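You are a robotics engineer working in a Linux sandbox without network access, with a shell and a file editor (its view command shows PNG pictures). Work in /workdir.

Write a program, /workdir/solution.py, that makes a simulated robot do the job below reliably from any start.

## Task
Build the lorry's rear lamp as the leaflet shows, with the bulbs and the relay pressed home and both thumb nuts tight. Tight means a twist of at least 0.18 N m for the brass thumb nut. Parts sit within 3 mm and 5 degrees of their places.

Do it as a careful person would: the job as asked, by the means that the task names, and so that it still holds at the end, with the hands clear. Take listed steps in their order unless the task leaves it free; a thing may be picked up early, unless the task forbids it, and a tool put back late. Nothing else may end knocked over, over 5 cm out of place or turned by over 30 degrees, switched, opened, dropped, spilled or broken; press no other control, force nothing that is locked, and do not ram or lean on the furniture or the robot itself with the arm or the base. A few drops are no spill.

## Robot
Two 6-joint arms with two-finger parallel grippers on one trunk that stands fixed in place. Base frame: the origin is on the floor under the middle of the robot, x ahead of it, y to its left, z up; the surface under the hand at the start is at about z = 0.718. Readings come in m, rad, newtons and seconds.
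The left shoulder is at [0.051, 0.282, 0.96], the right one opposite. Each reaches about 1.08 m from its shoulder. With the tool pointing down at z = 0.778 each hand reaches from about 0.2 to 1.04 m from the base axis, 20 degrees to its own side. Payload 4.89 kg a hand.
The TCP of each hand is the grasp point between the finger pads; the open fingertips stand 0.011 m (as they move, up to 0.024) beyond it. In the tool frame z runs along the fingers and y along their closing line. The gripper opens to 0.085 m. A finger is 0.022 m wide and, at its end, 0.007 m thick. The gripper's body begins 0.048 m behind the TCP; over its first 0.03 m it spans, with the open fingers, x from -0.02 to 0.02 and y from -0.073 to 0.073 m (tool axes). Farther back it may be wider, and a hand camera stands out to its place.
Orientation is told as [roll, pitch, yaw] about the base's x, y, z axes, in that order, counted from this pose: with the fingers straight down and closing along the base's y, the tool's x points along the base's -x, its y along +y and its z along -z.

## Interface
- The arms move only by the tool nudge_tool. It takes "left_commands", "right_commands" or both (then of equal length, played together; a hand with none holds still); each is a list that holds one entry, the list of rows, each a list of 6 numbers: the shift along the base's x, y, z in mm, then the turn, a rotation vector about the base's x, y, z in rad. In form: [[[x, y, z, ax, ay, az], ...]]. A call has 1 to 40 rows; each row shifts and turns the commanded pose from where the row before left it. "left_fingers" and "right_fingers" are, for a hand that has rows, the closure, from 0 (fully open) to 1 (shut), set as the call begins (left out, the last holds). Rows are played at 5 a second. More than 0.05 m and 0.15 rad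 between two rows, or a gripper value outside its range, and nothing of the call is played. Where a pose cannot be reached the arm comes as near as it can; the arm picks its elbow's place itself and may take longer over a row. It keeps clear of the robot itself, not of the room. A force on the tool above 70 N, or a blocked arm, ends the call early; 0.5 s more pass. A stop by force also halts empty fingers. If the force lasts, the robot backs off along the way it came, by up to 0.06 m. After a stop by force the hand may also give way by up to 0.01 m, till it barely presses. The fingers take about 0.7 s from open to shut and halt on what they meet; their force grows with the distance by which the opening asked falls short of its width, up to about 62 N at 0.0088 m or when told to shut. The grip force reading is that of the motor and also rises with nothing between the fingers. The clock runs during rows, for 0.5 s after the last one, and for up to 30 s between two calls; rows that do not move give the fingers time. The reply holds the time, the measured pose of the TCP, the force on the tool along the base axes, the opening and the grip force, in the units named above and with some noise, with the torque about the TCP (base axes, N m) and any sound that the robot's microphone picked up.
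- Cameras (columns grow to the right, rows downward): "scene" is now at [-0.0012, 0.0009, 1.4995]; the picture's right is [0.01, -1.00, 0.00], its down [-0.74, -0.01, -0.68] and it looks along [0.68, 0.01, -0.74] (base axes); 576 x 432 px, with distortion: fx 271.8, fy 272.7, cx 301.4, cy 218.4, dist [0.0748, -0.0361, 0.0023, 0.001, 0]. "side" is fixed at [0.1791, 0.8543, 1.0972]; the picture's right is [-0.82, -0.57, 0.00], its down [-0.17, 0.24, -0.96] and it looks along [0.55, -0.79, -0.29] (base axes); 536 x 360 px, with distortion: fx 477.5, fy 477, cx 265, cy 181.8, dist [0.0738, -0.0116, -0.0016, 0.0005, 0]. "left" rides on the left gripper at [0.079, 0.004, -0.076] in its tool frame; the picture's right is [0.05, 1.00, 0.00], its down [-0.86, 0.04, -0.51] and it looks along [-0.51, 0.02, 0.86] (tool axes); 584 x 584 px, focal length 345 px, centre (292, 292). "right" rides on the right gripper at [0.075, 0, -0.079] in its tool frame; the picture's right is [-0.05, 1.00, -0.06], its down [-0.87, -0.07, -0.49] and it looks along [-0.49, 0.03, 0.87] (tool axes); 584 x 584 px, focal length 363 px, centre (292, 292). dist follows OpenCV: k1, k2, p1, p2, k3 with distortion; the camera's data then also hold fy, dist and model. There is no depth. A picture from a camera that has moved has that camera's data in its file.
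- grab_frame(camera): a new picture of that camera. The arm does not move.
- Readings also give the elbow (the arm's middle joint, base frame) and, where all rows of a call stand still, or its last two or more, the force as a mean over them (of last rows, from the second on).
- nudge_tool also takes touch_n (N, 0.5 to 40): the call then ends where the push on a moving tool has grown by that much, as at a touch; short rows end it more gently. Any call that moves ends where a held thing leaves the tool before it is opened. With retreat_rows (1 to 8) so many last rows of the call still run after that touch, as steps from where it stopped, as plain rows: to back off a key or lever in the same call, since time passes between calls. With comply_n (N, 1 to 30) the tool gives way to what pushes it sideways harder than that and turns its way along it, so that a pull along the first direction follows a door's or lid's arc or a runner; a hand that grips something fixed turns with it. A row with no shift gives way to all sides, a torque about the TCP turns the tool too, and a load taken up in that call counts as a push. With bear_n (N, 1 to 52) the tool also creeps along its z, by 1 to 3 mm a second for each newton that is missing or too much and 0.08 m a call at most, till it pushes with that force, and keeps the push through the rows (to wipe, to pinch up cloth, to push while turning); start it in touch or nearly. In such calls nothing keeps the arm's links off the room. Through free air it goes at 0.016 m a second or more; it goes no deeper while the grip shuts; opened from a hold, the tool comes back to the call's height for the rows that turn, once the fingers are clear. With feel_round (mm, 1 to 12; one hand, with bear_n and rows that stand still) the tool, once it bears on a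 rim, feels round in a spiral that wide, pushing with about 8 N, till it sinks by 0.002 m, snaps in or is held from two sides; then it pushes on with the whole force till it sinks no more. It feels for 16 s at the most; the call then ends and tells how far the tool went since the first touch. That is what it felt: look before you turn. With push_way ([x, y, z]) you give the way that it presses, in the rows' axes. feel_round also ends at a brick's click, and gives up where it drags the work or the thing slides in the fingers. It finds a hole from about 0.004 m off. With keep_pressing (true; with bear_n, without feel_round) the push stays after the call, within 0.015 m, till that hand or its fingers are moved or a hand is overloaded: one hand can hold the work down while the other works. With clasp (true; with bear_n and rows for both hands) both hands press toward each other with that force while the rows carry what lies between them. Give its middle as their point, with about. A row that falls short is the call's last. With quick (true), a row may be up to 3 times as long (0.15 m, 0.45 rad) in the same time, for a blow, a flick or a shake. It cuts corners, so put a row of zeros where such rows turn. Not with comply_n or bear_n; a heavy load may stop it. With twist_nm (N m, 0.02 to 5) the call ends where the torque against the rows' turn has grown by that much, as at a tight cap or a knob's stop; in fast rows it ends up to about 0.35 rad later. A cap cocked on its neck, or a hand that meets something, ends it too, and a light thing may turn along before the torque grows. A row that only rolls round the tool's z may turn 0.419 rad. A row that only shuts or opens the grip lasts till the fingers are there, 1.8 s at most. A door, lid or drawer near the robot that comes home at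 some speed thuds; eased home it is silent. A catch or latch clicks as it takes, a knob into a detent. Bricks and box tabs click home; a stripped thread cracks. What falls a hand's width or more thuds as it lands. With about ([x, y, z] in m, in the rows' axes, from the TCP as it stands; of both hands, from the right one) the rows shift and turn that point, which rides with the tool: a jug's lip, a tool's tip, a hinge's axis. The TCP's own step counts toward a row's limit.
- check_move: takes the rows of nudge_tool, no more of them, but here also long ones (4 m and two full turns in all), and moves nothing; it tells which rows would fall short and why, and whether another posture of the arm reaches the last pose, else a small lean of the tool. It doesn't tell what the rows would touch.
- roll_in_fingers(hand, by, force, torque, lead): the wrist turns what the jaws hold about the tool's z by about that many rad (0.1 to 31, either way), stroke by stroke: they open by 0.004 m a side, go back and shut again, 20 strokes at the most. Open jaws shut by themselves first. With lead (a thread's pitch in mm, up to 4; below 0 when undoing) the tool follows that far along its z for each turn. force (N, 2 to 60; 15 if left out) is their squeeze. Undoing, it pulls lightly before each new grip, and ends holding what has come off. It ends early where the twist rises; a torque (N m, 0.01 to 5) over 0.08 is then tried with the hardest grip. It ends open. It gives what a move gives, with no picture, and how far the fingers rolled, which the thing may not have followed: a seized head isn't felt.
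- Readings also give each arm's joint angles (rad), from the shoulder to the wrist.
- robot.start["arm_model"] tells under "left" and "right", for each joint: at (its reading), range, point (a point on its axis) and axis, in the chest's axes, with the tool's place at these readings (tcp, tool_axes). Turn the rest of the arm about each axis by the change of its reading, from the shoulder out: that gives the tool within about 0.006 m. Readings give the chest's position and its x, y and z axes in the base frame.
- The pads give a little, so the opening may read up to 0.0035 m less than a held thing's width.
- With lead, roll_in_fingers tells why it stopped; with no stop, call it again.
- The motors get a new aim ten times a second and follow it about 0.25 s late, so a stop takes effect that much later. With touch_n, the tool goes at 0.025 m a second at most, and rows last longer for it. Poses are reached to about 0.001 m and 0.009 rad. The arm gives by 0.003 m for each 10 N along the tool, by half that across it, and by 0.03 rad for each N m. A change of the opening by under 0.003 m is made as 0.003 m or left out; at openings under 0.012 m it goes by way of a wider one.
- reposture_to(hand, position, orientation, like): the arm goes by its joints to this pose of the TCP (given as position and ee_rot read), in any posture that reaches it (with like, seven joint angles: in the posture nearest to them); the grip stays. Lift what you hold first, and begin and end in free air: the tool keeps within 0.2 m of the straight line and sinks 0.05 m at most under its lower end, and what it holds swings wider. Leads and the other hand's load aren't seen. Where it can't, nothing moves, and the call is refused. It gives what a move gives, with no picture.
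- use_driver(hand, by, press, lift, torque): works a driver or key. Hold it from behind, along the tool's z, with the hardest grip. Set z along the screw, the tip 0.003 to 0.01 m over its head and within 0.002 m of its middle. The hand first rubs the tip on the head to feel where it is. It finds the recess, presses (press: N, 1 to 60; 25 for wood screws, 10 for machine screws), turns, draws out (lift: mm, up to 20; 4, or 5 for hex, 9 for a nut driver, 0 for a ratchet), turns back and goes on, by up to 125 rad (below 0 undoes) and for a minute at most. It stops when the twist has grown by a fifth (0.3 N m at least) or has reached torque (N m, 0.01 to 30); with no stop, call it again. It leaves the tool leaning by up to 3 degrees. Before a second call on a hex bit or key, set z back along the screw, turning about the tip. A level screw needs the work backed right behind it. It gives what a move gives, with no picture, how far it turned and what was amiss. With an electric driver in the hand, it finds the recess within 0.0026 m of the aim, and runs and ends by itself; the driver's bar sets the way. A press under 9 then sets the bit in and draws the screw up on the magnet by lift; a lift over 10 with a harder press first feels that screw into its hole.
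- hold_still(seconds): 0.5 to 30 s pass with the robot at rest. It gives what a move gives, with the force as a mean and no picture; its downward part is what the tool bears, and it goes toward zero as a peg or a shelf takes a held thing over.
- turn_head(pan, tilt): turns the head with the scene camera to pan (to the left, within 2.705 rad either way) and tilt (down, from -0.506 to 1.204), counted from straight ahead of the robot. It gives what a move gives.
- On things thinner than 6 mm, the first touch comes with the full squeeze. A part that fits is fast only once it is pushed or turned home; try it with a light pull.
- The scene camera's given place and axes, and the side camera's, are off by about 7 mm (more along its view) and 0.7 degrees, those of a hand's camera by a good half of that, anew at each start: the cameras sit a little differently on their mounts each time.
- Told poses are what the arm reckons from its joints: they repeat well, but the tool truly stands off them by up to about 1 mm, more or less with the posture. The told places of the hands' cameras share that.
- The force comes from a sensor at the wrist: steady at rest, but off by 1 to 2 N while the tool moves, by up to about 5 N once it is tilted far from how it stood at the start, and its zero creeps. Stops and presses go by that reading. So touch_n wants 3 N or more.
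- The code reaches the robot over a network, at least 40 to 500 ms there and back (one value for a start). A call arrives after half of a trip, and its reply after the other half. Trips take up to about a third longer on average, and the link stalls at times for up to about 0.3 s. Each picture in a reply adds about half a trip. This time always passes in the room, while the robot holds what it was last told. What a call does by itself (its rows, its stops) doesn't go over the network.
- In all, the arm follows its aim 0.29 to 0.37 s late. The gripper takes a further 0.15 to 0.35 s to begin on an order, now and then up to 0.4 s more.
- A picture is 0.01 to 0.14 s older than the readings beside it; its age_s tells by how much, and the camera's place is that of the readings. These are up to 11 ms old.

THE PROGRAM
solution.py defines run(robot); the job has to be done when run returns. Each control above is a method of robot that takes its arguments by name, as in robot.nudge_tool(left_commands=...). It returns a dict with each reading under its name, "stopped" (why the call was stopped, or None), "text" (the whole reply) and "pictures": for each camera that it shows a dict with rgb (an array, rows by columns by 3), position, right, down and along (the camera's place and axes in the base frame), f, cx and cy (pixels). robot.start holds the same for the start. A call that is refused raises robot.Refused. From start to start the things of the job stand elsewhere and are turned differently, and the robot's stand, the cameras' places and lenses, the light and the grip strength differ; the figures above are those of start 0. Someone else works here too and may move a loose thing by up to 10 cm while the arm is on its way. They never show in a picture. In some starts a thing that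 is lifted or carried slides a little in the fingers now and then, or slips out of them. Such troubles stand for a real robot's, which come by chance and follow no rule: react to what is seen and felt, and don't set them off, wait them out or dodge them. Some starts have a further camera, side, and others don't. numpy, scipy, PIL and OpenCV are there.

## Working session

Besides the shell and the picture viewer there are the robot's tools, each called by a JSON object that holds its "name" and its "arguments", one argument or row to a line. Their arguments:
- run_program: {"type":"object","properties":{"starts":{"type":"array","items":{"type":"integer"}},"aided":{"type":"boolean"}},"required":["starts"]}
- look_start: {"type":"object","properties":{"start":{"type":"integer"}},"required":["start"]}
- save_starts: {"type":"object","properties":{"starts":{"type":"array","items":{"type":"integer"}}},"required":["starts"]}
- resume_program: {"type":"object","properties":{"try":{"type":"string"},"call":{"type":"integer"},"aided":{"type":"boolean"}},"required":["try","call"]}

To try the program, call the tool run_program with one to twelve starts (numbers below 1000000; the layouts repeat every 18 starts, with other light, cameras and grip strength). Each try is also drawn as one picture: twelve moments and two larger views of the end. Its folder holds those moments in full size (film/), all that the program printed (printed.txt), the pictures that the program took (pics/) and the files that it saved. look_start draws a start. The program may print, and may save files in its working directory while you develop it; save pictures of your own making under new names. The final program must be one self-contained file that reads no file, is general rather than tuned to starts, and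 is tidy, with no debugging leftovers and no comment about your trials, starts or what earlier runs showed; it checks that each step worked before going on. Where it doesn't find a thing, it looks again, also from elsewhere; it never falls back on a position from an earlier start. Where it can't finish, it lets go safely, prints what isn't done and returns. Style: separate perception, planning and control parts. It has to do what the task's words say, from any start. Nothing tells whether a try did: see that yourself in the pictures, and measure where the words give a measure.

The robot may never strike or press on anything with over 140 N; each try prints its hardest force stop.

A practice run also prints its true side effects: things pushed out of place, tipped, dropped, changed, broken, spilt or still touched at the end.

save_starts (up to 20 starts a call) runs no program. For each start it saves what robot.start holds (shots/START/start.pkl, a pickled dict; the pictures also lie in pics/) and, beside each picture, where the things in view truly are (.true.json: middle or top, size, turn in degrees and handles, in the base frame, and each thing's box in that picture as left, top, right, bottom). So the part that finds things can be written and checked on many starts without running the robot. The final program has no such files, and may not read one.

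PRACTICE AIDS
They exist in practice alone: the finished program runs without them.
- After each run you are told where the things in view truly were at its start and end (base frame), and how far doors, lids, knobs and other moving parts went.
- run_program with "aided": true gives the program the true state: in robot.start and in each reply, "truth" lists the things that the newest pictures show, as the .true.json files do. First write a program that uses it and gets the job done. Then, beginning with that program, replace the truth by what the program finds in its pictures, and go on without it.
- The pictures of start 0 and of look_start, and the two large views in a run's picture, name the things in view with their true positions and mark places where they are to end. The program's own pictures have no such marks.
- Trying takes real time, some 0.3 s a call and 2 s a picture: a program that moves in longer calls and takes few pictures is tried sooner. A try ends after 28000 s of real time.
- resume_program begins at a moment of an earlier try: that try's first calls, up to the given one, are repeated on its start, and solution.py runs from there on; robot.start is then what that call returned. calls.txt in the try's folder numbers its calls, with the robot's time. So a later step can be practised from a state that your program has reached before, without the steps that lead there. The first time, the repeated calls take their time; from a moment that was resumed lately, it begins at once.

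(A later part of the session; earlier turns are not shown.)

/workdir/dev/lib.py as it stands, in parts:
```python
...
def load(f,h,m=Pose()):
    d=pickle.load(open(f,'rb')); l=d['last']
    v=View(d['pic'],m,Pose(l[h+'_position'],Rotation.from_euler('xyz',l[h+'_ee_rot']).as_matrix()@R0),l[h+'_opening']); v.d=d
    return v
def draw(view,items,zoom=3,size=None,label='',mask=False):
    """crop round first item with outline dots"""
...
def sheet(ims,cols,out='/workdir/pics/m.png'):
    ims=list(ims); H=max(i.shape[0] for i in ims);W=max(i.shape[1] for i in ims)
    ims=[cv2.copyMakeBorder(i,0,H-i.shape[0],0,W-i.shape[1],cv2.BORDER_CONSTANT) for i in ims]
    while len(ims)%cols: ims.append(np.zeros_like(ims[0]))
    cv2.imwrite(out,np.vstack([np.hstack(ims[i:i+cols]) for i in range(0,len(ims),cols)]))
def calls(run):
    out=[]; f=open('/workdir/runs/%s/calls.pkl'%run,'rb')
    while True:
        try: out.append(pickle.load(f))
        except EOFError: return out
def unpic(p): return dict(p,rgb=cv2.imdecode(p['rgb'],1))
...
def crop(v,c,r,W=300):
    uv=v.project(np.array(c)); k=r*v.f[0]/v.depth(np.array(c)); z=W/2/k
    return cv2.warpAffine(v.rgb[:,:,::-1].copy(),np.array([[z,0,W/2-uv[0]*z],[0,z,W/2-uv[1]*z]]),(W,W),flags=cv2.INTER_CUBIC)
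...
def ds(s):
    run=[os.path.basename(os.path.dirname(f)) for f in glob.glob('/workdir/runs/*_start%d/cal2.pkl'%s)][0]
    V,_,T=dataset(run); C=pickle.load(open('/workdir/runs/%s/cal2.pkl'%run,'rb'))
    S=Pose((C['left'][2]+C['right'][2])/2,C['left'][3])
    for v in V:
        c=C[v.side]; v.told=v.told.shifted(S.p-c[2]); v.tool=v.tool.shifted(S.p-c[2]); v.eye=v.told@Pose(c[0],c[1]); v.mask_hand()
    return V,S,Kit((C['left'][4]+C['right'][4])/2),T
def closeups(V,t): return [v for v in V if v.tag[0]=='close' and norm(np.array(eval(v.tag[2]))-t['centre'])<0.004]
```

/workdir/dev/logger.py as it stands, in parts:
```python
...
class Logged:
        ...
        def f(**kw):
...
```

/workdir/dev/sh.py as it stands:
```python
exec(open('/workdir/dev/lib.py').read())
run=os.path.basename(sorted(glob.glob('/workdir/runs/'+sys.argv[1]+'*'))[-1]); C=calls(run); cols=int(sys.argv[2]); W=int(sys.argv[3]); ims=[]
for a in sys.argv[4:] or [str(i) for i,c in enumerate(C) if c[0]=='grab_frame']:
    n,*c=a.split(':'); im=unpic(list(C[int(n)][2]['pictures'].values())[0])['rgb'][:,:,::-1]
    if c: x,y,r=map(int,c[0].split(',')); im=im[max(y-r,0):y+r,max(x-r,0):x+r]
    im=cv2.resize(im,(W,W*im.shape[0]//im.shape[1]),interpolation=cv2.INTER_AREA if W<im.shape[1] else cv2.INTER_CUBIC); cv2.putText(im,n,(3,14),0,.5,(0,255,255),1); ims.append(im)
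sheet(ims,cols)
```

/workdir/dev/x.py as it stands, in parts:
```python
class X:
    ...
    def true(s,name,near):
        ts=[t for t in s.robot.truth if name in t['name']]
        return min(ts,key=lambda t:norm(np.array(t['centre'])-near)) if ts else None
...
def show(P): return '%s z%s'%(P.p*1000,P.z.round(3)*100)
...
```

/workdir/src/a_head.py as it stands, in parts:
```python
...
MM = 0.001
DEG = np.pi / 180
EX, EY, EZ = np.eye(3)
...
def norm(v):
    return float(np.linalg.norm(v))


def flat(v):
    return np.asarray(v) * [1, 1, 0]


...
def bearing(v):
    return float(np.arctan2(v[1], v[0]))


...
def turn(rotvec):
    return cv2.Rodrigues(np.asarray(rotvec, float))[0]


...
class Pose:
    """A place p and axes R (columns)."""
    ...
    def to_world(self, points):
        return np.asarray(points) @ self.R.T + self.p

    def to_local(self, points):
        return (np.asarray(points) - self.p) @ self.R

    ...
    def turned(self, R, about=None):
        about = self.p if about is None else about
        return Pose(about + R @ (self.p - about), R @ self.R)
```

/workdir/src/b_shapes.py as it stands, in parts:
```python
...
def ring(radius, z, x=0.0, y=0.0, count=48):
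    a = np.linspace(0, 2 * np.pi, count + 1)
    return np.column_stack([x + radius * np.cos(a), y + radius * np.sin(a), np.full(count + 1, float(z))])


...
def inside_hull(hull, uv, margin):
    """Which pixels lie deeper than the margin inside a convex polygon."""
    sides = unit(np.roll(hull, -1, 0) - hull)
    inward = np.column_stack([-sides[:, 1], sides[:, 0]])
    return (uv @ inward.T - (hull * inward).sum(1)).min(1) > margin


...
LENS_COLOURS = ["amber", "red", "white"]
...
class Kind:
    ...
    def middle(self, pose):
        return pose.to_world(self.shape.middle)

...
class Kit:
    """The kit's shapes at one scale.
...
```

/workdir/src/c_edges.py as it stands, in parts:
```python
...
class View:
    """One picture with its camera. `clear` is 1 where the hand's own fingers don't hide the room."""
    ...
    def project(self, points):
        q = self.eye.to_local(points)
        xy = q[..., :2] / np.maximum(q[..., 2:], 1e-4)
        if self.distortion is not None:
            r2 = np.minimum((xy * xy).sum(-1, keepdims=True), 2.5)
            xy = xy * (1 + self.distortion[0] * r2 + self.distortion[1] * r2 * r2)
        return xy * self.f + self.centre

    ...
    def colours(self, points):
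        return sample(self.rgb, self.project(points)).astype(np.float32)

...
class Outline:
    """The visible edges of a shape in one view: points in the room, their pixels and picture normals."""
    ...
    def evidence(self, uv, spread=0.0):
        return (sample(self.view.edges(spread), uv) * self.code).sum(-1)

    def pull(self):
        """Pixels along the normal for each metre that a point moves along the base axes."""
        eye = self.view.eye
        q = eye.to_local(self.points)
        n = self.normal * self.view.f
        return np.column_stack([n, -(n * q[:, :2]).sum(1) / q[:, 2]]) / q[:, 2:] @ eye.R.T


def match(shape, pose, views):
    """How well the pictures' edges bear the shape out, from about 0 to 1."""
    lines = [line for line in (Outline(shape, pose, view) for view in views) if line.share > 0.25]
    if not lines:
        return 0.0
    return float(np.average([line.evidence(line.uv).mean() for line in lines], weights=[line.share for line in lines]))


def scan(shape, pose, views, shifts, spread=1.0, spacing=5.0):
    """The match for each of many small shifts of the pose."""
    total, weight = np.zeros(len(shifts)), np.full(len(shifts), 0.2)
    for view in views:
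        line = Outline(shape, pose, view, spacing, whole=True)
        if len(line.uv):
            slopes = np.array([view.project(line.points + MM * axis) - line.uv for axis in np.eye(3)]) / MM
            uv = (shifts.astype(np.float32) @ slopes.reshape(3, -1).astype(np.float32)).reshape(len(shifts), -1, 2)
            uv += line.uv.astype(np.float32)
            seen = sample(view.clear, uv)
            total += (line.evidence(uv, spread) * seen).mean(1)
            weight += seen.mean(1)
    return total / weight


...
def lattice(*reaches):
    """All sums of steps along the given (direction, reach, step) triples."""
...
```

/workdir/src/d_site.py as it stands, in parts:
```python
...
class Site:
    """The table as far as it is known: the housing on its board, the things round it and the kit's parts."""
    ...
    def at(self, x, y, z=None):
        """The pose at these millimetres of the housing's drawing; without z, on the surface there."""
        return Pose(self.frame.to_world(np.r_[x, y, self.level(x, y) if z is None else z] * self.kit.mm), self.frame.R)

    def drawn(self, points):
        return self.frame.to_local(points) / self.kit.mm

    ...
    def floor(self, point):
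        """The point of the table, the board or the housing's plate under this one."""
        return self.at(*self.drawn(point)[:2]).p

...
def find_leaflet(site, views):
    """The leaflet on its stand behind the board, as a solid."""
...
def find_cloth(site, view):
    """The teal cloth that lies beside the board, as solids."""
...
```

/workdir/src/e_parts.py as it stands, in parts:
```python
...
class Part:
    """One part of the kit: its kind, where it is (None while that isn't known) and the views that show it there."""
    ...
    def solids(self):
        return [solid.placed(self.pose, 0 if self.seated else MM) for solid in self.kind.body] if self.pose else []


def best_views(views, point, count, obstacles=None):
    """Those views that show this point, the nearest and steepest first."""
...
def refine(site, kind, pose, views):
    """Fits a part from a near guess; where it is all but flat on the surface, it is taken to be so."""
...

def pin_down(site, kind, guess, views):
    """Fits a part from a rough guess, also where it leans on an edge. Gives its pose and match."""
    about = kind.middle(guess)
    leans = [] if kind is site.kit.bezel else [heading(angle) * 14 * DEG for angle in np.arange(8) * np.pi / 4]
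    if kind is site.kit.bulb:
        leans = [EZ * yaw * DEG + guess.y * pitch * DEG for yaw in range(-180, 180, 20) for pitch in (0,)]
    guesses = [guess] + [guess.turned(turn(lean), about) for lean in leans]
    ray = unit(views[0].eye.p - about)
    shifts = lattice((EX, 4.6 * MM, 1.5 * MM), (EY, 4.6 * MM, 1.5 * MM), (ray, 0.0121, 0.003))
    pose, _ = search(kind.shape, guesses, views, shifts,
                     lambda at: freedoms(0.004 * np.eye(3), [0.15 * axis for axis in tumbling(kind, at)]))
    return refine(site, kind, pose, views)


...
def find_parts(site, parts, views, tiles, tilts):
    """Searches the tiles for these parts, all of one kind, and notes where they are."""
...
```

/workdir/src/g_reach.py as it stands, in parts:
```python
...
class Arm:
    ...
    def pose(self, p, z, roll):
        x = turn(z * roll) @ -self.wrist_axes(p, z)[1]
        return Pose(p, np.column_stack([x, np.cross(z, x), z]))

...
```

View /workdir/start0/pics/000_scene.png

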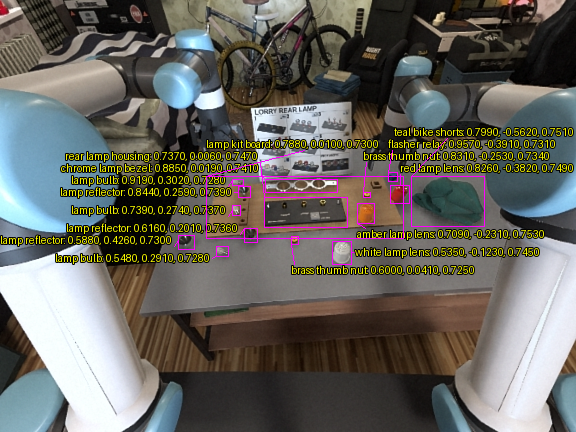

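```bash
cd /workdir && grep VIEW runs/010_start1/log.txt | cut -c1-50 | tr '\n' ';' | cut -c1-900; cat > dev/lay.py <<'E'
exec(open('/workdir/dev/lib.py').read())
import json
def layout(s):
    seen={}
    for c in ['scene','side','left','right']:
        try: d=json.load(open(f'/workdir/shots/{s}/pics/000_{c}.true.json'))
        except: continue
        for t in d['things']: seen[(t['name'],tuple(t['centre']))]=t
    T=list(seen.values()); h=[t for t in T if 'housing' in t['name']][0]; sc=h['size'][0]/0.33
    S=Pose(np.r_[h['centre'][:2],h['foot_top_z'][0]+0.015*sc],turn(EZ*h['yaw']*DEG))
    return Site(S,Kit(sc)),T
if __name__=='__main__':
  for s in range(18):
    site,T=layout(s); out=[]
    for t in sorted(T,key=lambda t:t['name'].split()[-1]):
        n=t['name'].split()[-1]
        if n in('housing','board'): continue
        out.append('%s(%d,%d%s)'%(n[:3],*site.drawn(t['centre'])[:2],' t%d'%t['tilt'] if t.get('tilt') not in (0,80,81,90,None) else ''))
    print(s,site.frame.p[:2],' '.join(out))
E
python3 dev/lay.py
```

```text
VIEW 3 cal;VIEW 5 cal;VIEW 7 cal;VIEW 9 cal;VIEW 11 cal;VIEW 13 cal;VIEW 15 cal;VIEW 17 cal;VIEW 19 survey;VIEW 21 survey;VIEW 23 survey;VIEW 25 survey;VIEW 27 close lamp_reflector 0.906,0.194,0.732;VIEW 29 close lamp_reflector 0.906,0.194,0.732;VIEW 31 close chrome_lamp_bezel 0.858,-0.085,0.743;VIEW 33 close chrome_lamp_bezel 0.858,-0.085,0.743;VIEW 35 close lamp_bulb 0.727,0.298,0.73;VIEW 37 close lamp_bulb 0.727,0.298,0.73;VIEW 39 close lamp_bulb 0.697,0.302,0.73;VIEW 41 close lamp_bulb 0.697,0.302,0.73;VIEW 43 close lamp_reflector 0.687,0.163,0.741;VIEW 45 close lamp_reflector 0.687,0.163,0.741;VIEW 47 close lamp_reflector 0.465,0.272,0.732;VIEW 49 close lamp_reflector 0.465,0.272,0.732;VIEW 52 cal;VIEW 54 cal;VIEW 56 cal;VIEW 58 cal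;VIEW 60 cal;VIEW 62 cal;VIEW 64 cal;VIEW 66 cal;VIEW 68 survey;VIEW 70 survey;VIEW 72 survey;VIEW 74 survey;VIEW 76 close red_lamp_lens 0.959,-0.422,0.7
0 [0.74 0.01] bez(0,156) bul(-281,26) bul(-294,218) bul(-316,-172) len(246,-51) len(415,57 t10) len(116,-224) nut(-49,-140) nut(280,74) ref(-454,-117) ref(-215,-109 t15) ref(-255,135) rel(437,194) sho(602,12)
1 [ 0.7  -0.12] bez(-14,167) bul(30,-138) bul(-435,71) bul(-443,40) len(309,-11) len(354,237 t9) len(127,-218) nut(428,31) nut(495,100) ref(-437,-209) ref(-297,14) ref(-305,250) rel(196,138)
2 [ 0.78 -0.06] bez(-9,151) bul(-207,81) bul(-332,103) bul(-199,26) len(367,88) len(333,-4) len(241,-124 t9) nut(188,167) nut(282,251) ref(-442,24) ref(-148,-130) ref(-299,169) rel(198,52)
3 [ 0.69 -0.11] bez(-15,160) bul(-128,-130) bul(-297,217 t99) bul(-211,-42) len(275,65) len(367,-82) len(91,-274) nut(170,111) nut(210,190) ref(-442,0) ref(-320,113) ref(-450,125) rel(349,228) sho(572,12)
4 [0.78 0.04] bez(-20,147) bul(-445,-83) bul(-211,17) bul(-208,-46) len(237,-61) len(404,55 t13) len(82,-165) nut(323,280) nut(228,54) ref(-307,68) ref(-467,102) ref(-394,211 t15) rel(411,139)
5 [ 0.75 -0.01] bez(3,166) bul(-239,-79) bul(-200,79) bul(-350,12) len(342,87) len(330,-81) len(212,-114 t11) nut(322,254) nut(366,185) ref(-376,-117 t12) ref(-251,164) ref(-468,-14) rel(425,175)
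6 [0.66 0.15] bez(-6,147) bul(-249,254) bul(-287,-135) bul(-363,-2) len(266,-4) len(322,287) len(363,-17) nut(257,128) nut(297,65) ref(-83,-264) ref(-432,196) ref(-199,167) rel(416,194) sho(599,12)
7 [ 0.69 -0.  ] bez(12,157) bul(-311,99) bul(-191,-36) bul(-419,178) len(399,-50 t15) len(408,103 t12) len(220,-76) nut(399,289) nut(178,169) ref(-430,-41) ref(-193,-170) ref(-452,50) rel(260,245) sho(577,15)
8 [ 0.74 -0.13] bez(0,156) bul(-459,45) bul(-313,-111 t98) bul(-51,-116) len(402,-227) len(218,-79) len(383,49) nut(384,202) nut(226,96) ref(-340,57) ref(-291,178) ref(-254,-82) rel(275,112) sho(599,14)
9 [0.69 0.09] bez(-17,168) bul(-250,84) bul(-449,23) bul(-228,141) len(212,22) len(376,36) len(228,-93) nut(336,341) nut(212,148) ref(-351,-41) ref(-177,-109 t14) ref(-350,144) rel(310,175) sho(576,14)
10 [ 0.72 -0.01] bez(1,144) bul(-302,120) bul(-366,9) bul(-257,185) len(207,131) len(336,-50) len(168,-125 t9) nut(369,84) nut(317,303) ref(-442,96) ref(-283,-69) ref(-387,167) rel(192,45) sho(579,11)
11 [ 0.79 -0.06] bez(17,170) bul(-447,38) bul(-451,-33) bul(-207,76) len(379,32) len(336,224 t11) len(178,-144) nut(261,159) nut(308,72) ref(-189,-160) ref(-320,26) ref(-295,243) rel(372,111) sho(609,13)
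12 [ 0.71 -0.03] bez(15,168) bul(-260,-84) bul(-129,-117) bul(-194,85) len(204,-176) len(431,152) len(360,-83) nut(304,110) nut(277,154) ref(-468,4) ref(-331,-19) ref(-263,127) rel(200,118)
13 [ 0.74 -0.02] bez(18,151) bul(-412,20) bul(-225,-134) bul(-336,107) len(265,101) len(319,-70) len(237,-21) nut(378,205) nut(282,250) ref(-328,-58) ref(-456,179) ref(-264,209 t20) rel(441,87)
14 [ 0.76 -0.  ] bez(-27,168) bul(-305,-1) bul(-292,74) bul(-410,-107) len(214,-180) len(271,64) len(373,-46) nut(72,-142) nut(290,188) ref(-329,183) ref(-389,253) ref(-214,177) rel(387,157) sho(589,13)
15 [ 0.73 -0.01] bez(21,160) bul(-316,-112) bul(-193,63) bul(-27,-130) len(386,-50) len(330,52) len(251,-116 t12) nut(391,136) nut(194,165) ref(-370,42) ref(-291,75) ref(-332,131) rel(374,185) sho(580,9)
16 [ 0.79 -0.02] bez(17,148) bul(-196,143) bul(-418,99) bul(-333,-100 t103) len(372,-65) len(267,-64) len(313,60) nut(374,108) nut(232,71) ref(-401,200 t15) ref(-3,-198) ref(-175,-201) rel(270,191) sho(583,10)
17 [0.7  0.11] bez(0,156) bul(-195,-105 t97) bul(-365,35) bul(-443,31) len(365,-45) len(450,163) len(237,13) nut(200,113) nut(390,257) ref(-319,-90) ref(-452,231) ref(-432,-127) rel(307,244)
```

```bash
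cd /workdir && python3 dev/sh.py 010_start1 3 500 3 19 21 23 25 72
```

```text
(no output)
```

View /workdir/pics/m.png

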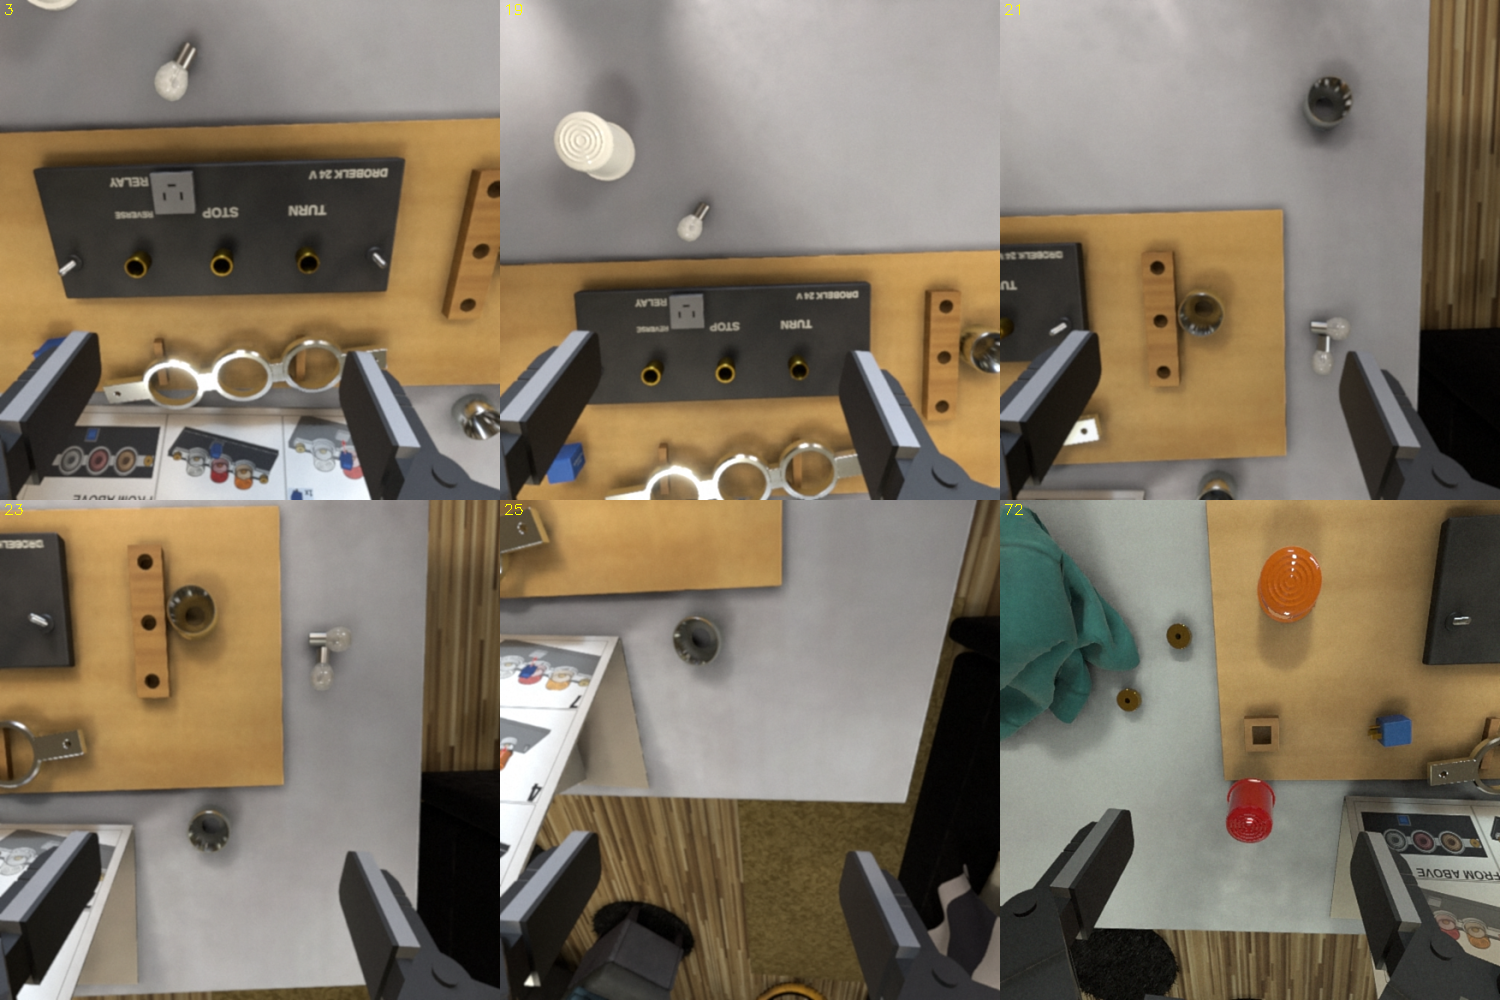

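```bash
cd /workdir && cat > dev/t9.py <<'E'
exec(open('/workdir/dev/lib.py').read())
import time
def feats(kit,P,vs):
    F=[]
    for v in vs:
        l=Outline(kit.bulb.shape,P,v)
        if l.share<0.6: continue
        e=l.evidence(l.uv); loc=P.to_local(l.points)/kit.mm; cap=loc[:,2]<19.5
        a=np.arctan2(l.code[:,1],l.code[:,0]); w=np.exp(2*np.cos(a[:,None]-np.arange(8)*np.pi/4)); bins=(e@w)/w.sum(0)
        pts=P.to_world(lattice((EX,.005,.001),(EY,.005,.001),(EZ,.006,.002))+EZ*.009); c=v.colours(pts).mean(1)
        con=(np.percentile(c,92)-np.percentile(c,8))/(np.percentile(c,92)+10)
        F.append([e.mean(),e[cap].mean(),e[~cap].mean(),bins.min(),con])
    return np.mean(F,0) if F else np.zeros(5)
ims=[]
for s in map(int,sys.argv[1:]):
    V,S,kit,T=ds(s); site=Site(S,kit); vs=[v for v in V if v.tag[0]!='close']; t0=time.time()
    site.others=[find_leaflet(site,vs[::3])]
    tiles=[site.at(x,y).p for x in range(-495,500,90) for y in range(-300,420,90) if not (abs(x)<160 and y>250)]
    for kind,n,cols,mid in ((kit.bezel,'bezel',[None],5),(kit.lens,'lens',LENS_COLOURS,28),(kit.reflector,'reflector',[None]*3,13),(kit.relay,'relay',['blue'],9.5),(kit.nut,'nut',[None]*2,7.5),(kit.bulb,'bulb',[None]*5,23.5)):
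        parts=[Part(kind,c) for c in cols]; site.parts+=parts
        find_parts(site,parts,vs,tiles if n!='bezel' else [site.at(0,155).p],kind.tilts[:1]); out=[]
    k=0
    for P,sc,sh in sorted(FITS,key=lambda f:-f[1]):
        m=P.to_world([0,0,mid*kit.mm]); t=min([t for t in T],key=lambda t:norm(flat(m-t['centre']))); d=norm(m-t['centre']); ok=n in t['name'] and d<0.02
        k+=not ok
        if ok or k<4:
            print(s,'TRUE' if ok else '    ',[i for i,f in enumerate(FITS) if f[0] is P],site.drawn(m).round(),feats(kit,P,sh[:3]),len(sh),'e%.1f'%(d*1000) if ok else '', feats(kit,pin_down(site,kind,P,closeups(V,t))[0],closeups(V,t)) if ok and closeups(V,t) else '')
            ims.append(crop(sh[0],m,0.04,200))
sheet(ims,6)
E
python3 dev/t9.py 1 2 3 4 5 6
```

```text
1 TRUE [0] [  30. -140.  -12.] [0.44 0.2  0.6  0.34 0.59] 4 e1.2 [0.45 0.2  0.64 0.37 0.47]
1 TRUE [1] [-443.   43.  -12.] [0.23 0.21 0.25 0.18 0.51] 3 e1.5 [0.5  0.27 0.65 0.44 0.62]
1      [11] [-379.  -73.  -23.] [0.23 0.12 0.3  0.15 0.03] 2  
1      [2] [-46. 221. -10.] [ 0.14  0.06  0.2  -0.04  0.34] 4  
1      [9] [-40. 221. -12.] [ 0.16  0.05  0.25 -0.03  0.22] 4  
1 TRUE [3] [-437.   74.  -12.] [0.18 0.17 0.18 0.11 0.61] 4 e1.3 [0.31 0.13 0.45 0.27 0.54]
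2 TRUE [2] [-200.   29.   -5.] [0.55 0.31 0.7  0.48 0.64] 4 e0.6 [0.56 0.32 0.74 0.51 0.6 ]
2 TRUE [1] [-332.  106.   -3.] [0.5  0.27 0.65 0.45 0.57] 4 e1.7 [0.49 0.27 0.63 0.39 0.6 ]
2 TRUE [0] [-208.   82.   -3.] [0.44 0.21 0.61 0.38 0.63] 4 e1.9 [0.51 0.27 0.71 0.45 0.47]
2      [8] [183. 222. -22.] [ 0.1   0.02  0.15 -0.07  0.23] 4  
2      [9] [104. 216. -17.] [ 0.2   0.36  0.11 -0.07  0.4 ] 4  
2      [10] [101. 213. -12.] [ 0.14  0.13  0.14 -0.09  0.42] 4  
3 TRUE [0] [-211.  -42.   -5.] [0.57 0.24 0.75 0.47 0.54] 4 e0.8 [0.52 0.21 0.75 0.45 0.62]
3      [3] [-545. -335.  -22.] [0. 0. 0. 0. 0.] 1  
3 TRUE [5] [-298.  218.  -11.] [0.5  0.26 0.67 0.42 0.6 ] 4 e0.2 [0.5  0.26 0.69 0.38 0.5 ]
3      [6] [120. 219. -18.] [ 0.18  0.09  0.28 -0.14  0.22] 4  
3      [11] [-536. -279.  -19.] [ 0.14  0.08  0.18 -0.08  0.21] 1  
4 TRUE [1] [-212.   19.   -5.] [0.61 0.36 0.76 0.53 0.64] 4 e0.6 [0.55 0.3  0.72 0.48 0.62]
4 TRUE [0] [-209.  -45.   -5.] [0.51 0.16 0.74 0.46 0.64] 4 e0.7 [0.48 0.21 0.67 0.41 0.52]
4 TRUE [2] [-446.  -84.  -12.] [0.41 0.07 0.57 0.35 0.65] 2 e1.3 [0.35 0.27 0.41 0.26 0.62]
4      [3] [-546. -258.  -23.] [ 0.33  0.5   0.25 -0.11  0.23] 1  
4      [11] [ 32. 170.   8.] [0.2  0.08 0.3  0.04 0.19] 4  
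4      [9] [-199.  218.  -17.] [ 0.22  0.22  0.26 -0.04  0.23] 4  
5 TRUE [0] [-200.   80.   -5.] [0.63 0.42 0.77 0.53 0.54] 4 e0.9 [0.57 0.34 0.72 0.52 0.5 ]
5 TRUE [2] [-240.  -79.   -5.] [0.54 0.23 0.75 0.45 0.54] 4 e1.0 [0.65 0.48 0.77 0.52 0.51]
5 TRUE [1] [-350.   13.   -5.] [0.45 0.28 0.58 0.38 0.43] 4 e0.6 [0.51 0.24 0.72 0.44 0.44]
5      [9] [-548.  -72.  -23.] [ 0.23  0.21  0.25 -0.21  0.12] 1  
5      [11] [-548.  -45.  -22.] [ 0.3   0.4   0.23 -0.11  0.15] 1  
5      [6] [-537.   10.  -12.] [ 0.14  0.06  0.22 -0.17  0.2 ] 2  
6 TRUE [3] [-288. -137.  -14.] [0.53 0.2  0.76 0.45 0.59] 2 e1.0 [0.5  0.21 0.72 0.45 0.61]
6 TRUE [0] [-250.  254.  -12.] [0.41 0.14 0.58 0.33 0.64] 4 e0.9 [0.53 0.33 0.67 0.43 0.65]
6 TRUE [1] [-364.   -2.   -3.] [0.43 0.31 0.51 0.38 0.43] 4 e1.8 [0.44 0.14 0.65 0.38 0.61]
6      [2] [-98. 182.  -8.] [0.22 0.21 0.25 0.1  0.18] 4  
6      [10] [-99. 178. -13.] [0.17 0.07 0.24 0.   0.15] 4  
6      [7] [-167.  220.  -11.] [ 0.18  0.08  0.25 -0.01  0.17] 4  
```

View /workdir/pics/m.png

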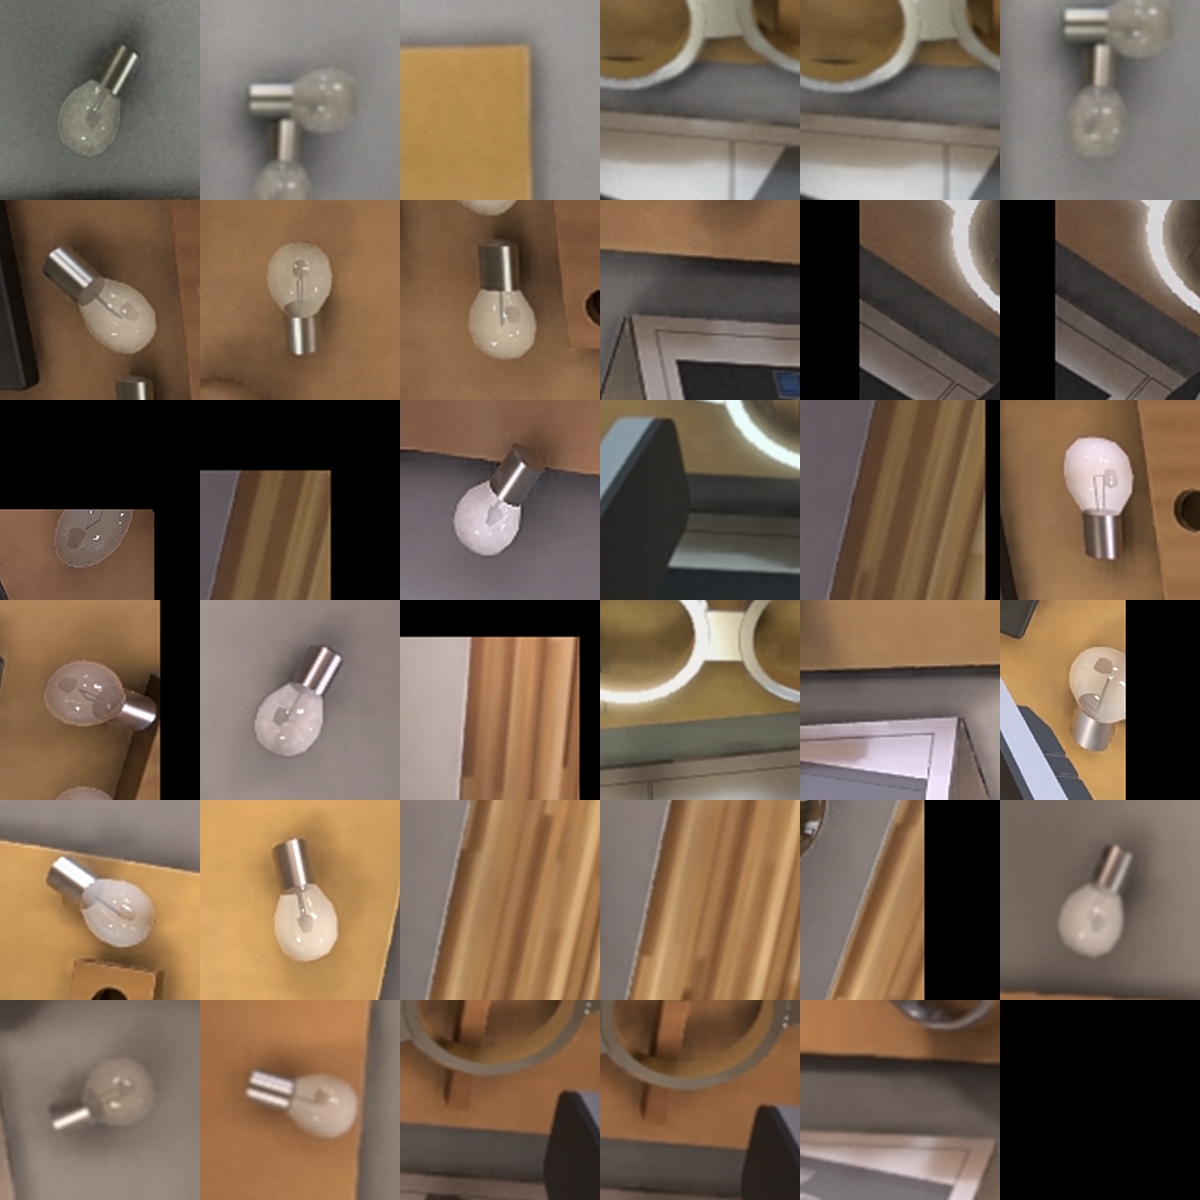

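```bash
cd /workdir && python3 - <<'E'
import re
p='src/c_edges.py'; s=open(p).read()
s=s.replace('''    def pull(self):
''','''    def support(self, evidence):
        """The mean evidence in the direction of edge that has the least, so that stripes don't pass for a part."""
        weights = np.exp(2 * self.code @ ring(1, 0, count=6)[:-1, :2].T).astype(np.float32)
        return (evidence @ (weights / weights.sum(0))).min(-1)

    def pull(self):
''')
s=s.replace('''    return float(np.average([line.evidence(line.uv).mean() for line in lines], weights=[line.share for line in lines]))''',
'''    scores = [line.support(line.evidence(line.uv)) for line in lines]
    return float(np.average(scores, weights=[line.share for line in lines]))''')
s=s.replace("total += (line.evidence(uv, spread) * seen).mean(1)","total += line.support(line.evidence(uv, spread) * seen)")
open(p,'w').write(s)
p='src/e_parts.py'; s=open(p).read()
s=s.replace("leans = [EZ * yaw * DEG + guess.y * pitch * DEG for yaw in range(-180, 180, 20) for pitch in (0,)]","leans = [EZ * yaw * DEG for yaw in range(20, 360, 20)]")
open(p,'w').write(s)
E
(python3 dev/t8.py 1 2 3 > /tmp/a.txt &  python3 dev/t8.py 4 5 6 > /tmp/b.txt; wait; cat /tmp/a.txt /tmp/b.txt)
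cat > dev/t10.py <<'E'
exec(open('/workdir/dev/lib.py').read())
ims=[]
for s in range(1,7):
    V,S,kit,T=ds(s); t=[t for t in T if 'relay' in t['name']][0]
    for v in closeups(V,t): ims.append(crop(v,t['centre'],0.035,330))
sheet(ims,4)
E
python3 dev/t10.py
```

```text
1 bezel +[0.44 v4 e0.6 t0/0] (54,210) 0.14 v4 (39,109) 0.07 v4
1 lens +[0.58 v4 e1.1 t8/9] +[0.54 v4 e0.5 t0/0] +[0.39 v4 e0.6 t0/0] (-93,147) 0.16 v4 beze 0.13 v4
1 reflector +[0.32 v4 e0.5 t0/0] +[0.28 v4 e1.1 t0/0] +[0.27 v1 e11.8 t11/0] (-367,-70) 0.14 v2 rela 0.11 v4
1 relay +[0.46 v4 e7.4 t85/90]
1 nut +[0.64 v3 e0.8 t0/0] +[0.60 v3 e0.6 t0/0] bulb 0.18 v4 bulb 0.14 v4
1 bulb +[0.36 v4 e0.2 t79/80] [0.20 v3 e1.5 t80/80] [0.19 v4 e1.9 t81/80] (-381,-72) 0.17 v2 (382,186) 0.16 v4
18.4
2 bezel +[0.46 v4 e0.7 t0/0] (47,207) 0.19 v4 (17,203) 0.14 v4
2 lens +[0.60 v4 e1.1 t0/0] +[0.60 v3 e0.9 t0/0] +[0.50 v2 e0.3 t9/9] refl 0.12 v4 (-430,21) 0.09 v2
2 reflector +[0.34 v4 e0.4 t0/0] +[0.29 v2 e0.5 t0/0] +[0.29 v4 e0.4 t0/0] (-364,-72) 0.11 v2 (-365,176) 0.10 v4
2 relay +[0.38 v4 e8.1 t90/90]
2 nut +[0.64 v4 e0.9 t0/0] +[0.59 v4 e0.2 t0/0] bulb 0.31 v4 bulb 0.27 v4
2 bulb +[0.46 v4 e0.6 t80/80] +[0.43 v4 e1.0 t80/80] +[0.39 v4 e1.7 t80/80] (-383,183) 0.14 v4 (44,-53) 0.11 v4 [0.08 v4 e5.8 t96/80]
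17.4
3 bezel +[0.46 v4 e0.9 t0/0] (49,209) 0.17 v4 (10,207) 0.16 v4
3 lens +[0.61 v4 e1.0 t0/0] +[0.53 v3 e1.3 t0/0] +[0.50 v2 e1.0 t0/0] refl 0.13 v2 refl 0.12 v3
3 reflector +[0.36 v4 e0.8 t0/0] +[0.34 v3 e1.3 t0/0] +[0.30 v3 e1.5 t0/0] (340,139) 0.14 v4 (-365,-71) 0.11 v4
3 relay [0.20 v4 e8.9 t90/90]
3 nut +[0.55 v4 e1.1 t0/0] +[0.53 v4 e1.3 t0/0] bulb 0.28 v4 rela 0.17 v4
3 bulb +[0.46 v4 e0.8 t78/80] +[0.25 v4 e0.2 t100/99] nut 0.17 v4 (511,63) 0.17 v1 (382,183) 0.15 v4
17.7
4 bezel +[0.50 v4 e0.8 t0/0] (38,201) 0.18 v4 (6,197) 0.16 v4
4 lens +[0.66 v4 e0.5 t0/0] +[0.60 v3 e0.6 t13/13] +[0.56 v4 e0.4 t0/0] (54,125) 0.11 v4 refl 0.10 v4
4 reflector +[0.40 v1 e6.5 t1/0] +[0.37 v4 e1.2 t1/0] [0.25 v4 e1.0 t16/15] (53,117) 0.14 v4 (339,135) 0.10 v4
4 relay +[0.40 v4 e0.6 t90/90]
4 nut +[0.59 v4 e0.7 t0/0] +[0.57 v4 e0.7 t0/0] bulb 0.30 v4 bulb 0.27 v4
4 bulb +[0.52 v4 e0.6 t81/80] +[0.44 v4 e0.7 t80/80] +[0.35 v2 e1.3 t80/80] (519,66) 0.16 v1 (-368,-85) 0.14 v2
18.3
5 bezel +[0.44 v4 e0.8 t0/0] (-29,207) 0.16 v4 (6,115) 0.10 v4
5 lens +[0.58 v3 e0.7 t11/11] +[0.50 v3 e1.1 t0/0] +[0.45 v2 e1.0 t0/0] [0.38 v3 e3.8 t8/0] refl 0.17 v2
5 reflector +[0.39 v2 e1.0 t13/12] +[0.36 v3 e0.4 t0/0] +[0.34 v4 e0.5 t0/0] rela 0.12 v4 (336,140) 0.12 v3
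5 relay +[0.50 v4 e10.6 t90/90]
5 nut +[0.62 v4 e1.2 t0/0] +[0.55 v4 e1.0 t0/0] bulb 0.29 v4 bulb 0.22 v4
5 bulb +[0.52 v4 e0.9 t80/80] +[0.45 v4 e1.0 t79/80] +[0.36 v4 e0.6 t82/80] (380,-68) 0.21 v1 (48,-45) 0.13 v4 [0.08 v4 e4.6 t80/80]
17.3
6 bezel +[0.47 v4 e1.2 t0/0] (55,198) 0.19 v4 (31,218) 0.10 v4
6 lens +[0.58 v4 e0.6 t0/0] +[0.51 v4 e0.8 t0/0] +[0.38 v4 e0.9 t0/0] (61,150) 0.13 v4 (-91,143) 0.12 v4
6 reflector +[0.36 v4 e0.8 t0/0] +[0.31 v4 e0.7 t0/0] +[0.31 v3 e0.7 t0/0] (-83,121) 0.22 v4 (-73,107) 0.21 v4
6 relay +[0.42 v4 e7.6 t85/90]
6 nut +[0.59 v4 e0.9 t0/0] +[0.52 v4 e1.2 t0/0] bulb 0.34 v2 bulb 0.24 v4
6 bulb +[0.45 v2 e0.9 t80/80] +[0.35 v4 e0.9 t80/81] +[0.32 v4 e1.8 t80/80] (-131,105) 0.21 v4 (-98,177) 0.17 v4
17.9
```

View /workdir/pics/m.png

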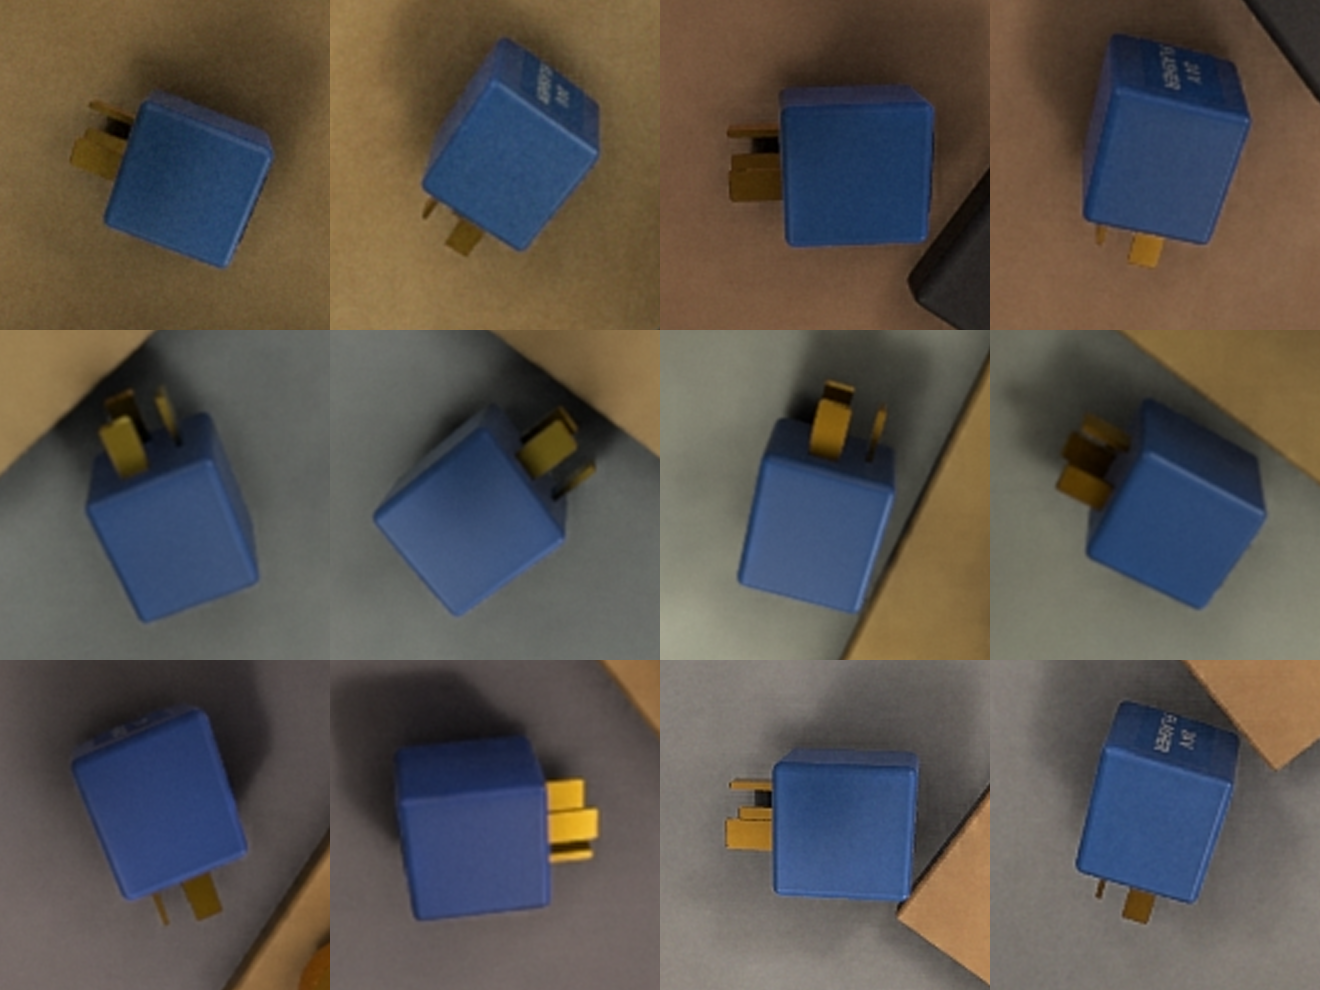

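```bash
cd /workdir && python3 - <<'E'
p='src/e_parts.py'; s=open(p).read()
s=s.replace('''def pin_down(''','''def by_its_blades(site, pose, views):
    """Turns the relay's all but cubic case the way round that its blades show. Gives its pose and match."""
    kit = site.kit

    def blades_seen(at):
        total = -0.1 * norm(at.R - pose.R)
        for view in views:
            line = Outline(kit.blades, at, view)
            case = cv2.convexHull(view.project(at.to_world(kit.relay.shape.solids[0])).astype(np.float32))[:, 0]
            hidden = inside_hull(case, line.uv, -3) & (at.to_local(view.eye.p)[2] > 0)
            total += (line.evidence(line.uv, 1.0) - 0.15)[~hidden & (at.to_local(line.points)[:, 2] < -MM)].sum()
        return total

    ways = [pose.turned(pose.R @ way @ pose.R.T, kit.relay.middle(pose)) for way in Rotation.create_group("O").as_matrix()]
    global DBG; DBG = sorted(round(blades_seen(refine(site, kit.relay, way, views)[0]),1) for way in ways)[::-1][:5]
    return max((refine(site, kit.relay, way, views) for way in ways), key=lambda found: blades_seen(found[0]))


def pin_down(''')
open(p,'w').write(s)
E
cat > dev/t10.py <<'E'
exec(open('/workdir/dev/lib.py').read())
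import time
ims=[]
for s in range(1,7):
    V,S,kit,T=ds(s); t=[t for t in T if 'relay' in t['name']][0]; site=Site(S,kit); vs=closeups(V,t); t0=time.time()
    p=Part(kit.relay,'blue'); site.parts=[p]; find_parts(site,[p],vs,[site.floor(np.array(t['centre']))],(90,))
    P,sc=by_its_blades(site,p.pose,vs); print(s,sc,DBG,(P.to_world([0,0,9.5*kit.mm])-t['centre'])*1000,P.x,bearing(P.z)/DEG,t['yaw'],time.time()-t0)
    ims.append(draw(vs[0],[(kit.relay.shape,P),(kit.blades,P)],size=300))
V,S,kit,T=ds(3); site=Site(S,kit); c=site.at(-128,-130).p+EZ*.01
for v in best_views(V,c,6): ims.append(crop(v,c,0.04,300)); print(v.tag[0],norm(v.eye.p-c))
for s in range(1,7):
    V,S,kit,T=ds(s); site=Site(S,kit); v=View(unpic(calls('010_start%d'%s)[-1][2]['pictures']['scene'])); so=find_cloth(site,v); print(len(so))
    for o in so: cv2.circle(v.rgb,tuple(v.project(o.pose.p*[1,1,0]+EZ*(S.p[2]-.01)).round().astype(int)),1,(255,255,0) if o.half[2]<.02 else (255,0,0),-1)
    ims.append(crop(v,site.at(560,30).p,0.3,300))
sheet(ims,6)
E
python3 dev/t10.py
```

```text
1 0.7505303025245667 [np.float32(17.9), np.float32(4.6), np.float32(2.2), np.float32(-0.2), np.float32(-0.2)] [ 0.41  0.54 -0.16] [-0.  0.  1.] 103.70014500838758 -131.0 0.5454120635986328
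2 0.7615276277065277 [np.float32(24.0), np.float32(5.7), np.float32(3.3), np.float32(0.2), np.float32(0.1)] [-0.28 -0.01 -0.01] [ 0. -0.  1.] 122.98586020114668 -127.0 0.485156774520874
3 0.3807471692562103 [np.float32(35.8), np.float32(20.1), np.float32(8.5), np.float32(0.2), np.float32(-0.2)] [-0.5  -0.18  1.11] [ 0. -0.  1.] -21.501948928691426 155.0 0.5299699306488037
4 0.4157983064651489 [np.float32(42.6), np.float32(15.9), np.float32(7.0), np.float32(-0.2), np.float32(-0.2)] [-0.69 -0.63  0.24] [0. 0. 1.] 11.540018446868814 -172.0 0.6280734539031982
5 0.5663626194000244 [np.float32(27.0), np.float32(7.2), np.float32(7.1), np.float32(-0.2), np.float32(-0.2)] [-0.08 -0.05 -0.11] [0.01 0.02 1.  ] -133.7241705115229 43.0 0.5902400016784668
6 0.6061083823442459 [np.float32(24.0), np.float32(9.5), np.float32(6.0), np.float32(-0.2), np.float32(-0.2)] [-0.31 -0.9  -0.19] [-0.  0.  1.] 122.25251837410255 -149.0 0.6455097198486328
close 0.18191420389515853
close 0.21187484153954492
cal 0.24034123570621874
cal 0.24861934788744844
close 0.22812058277747266
cal 0.30703808742059213
50
54
62
56
56
71
```

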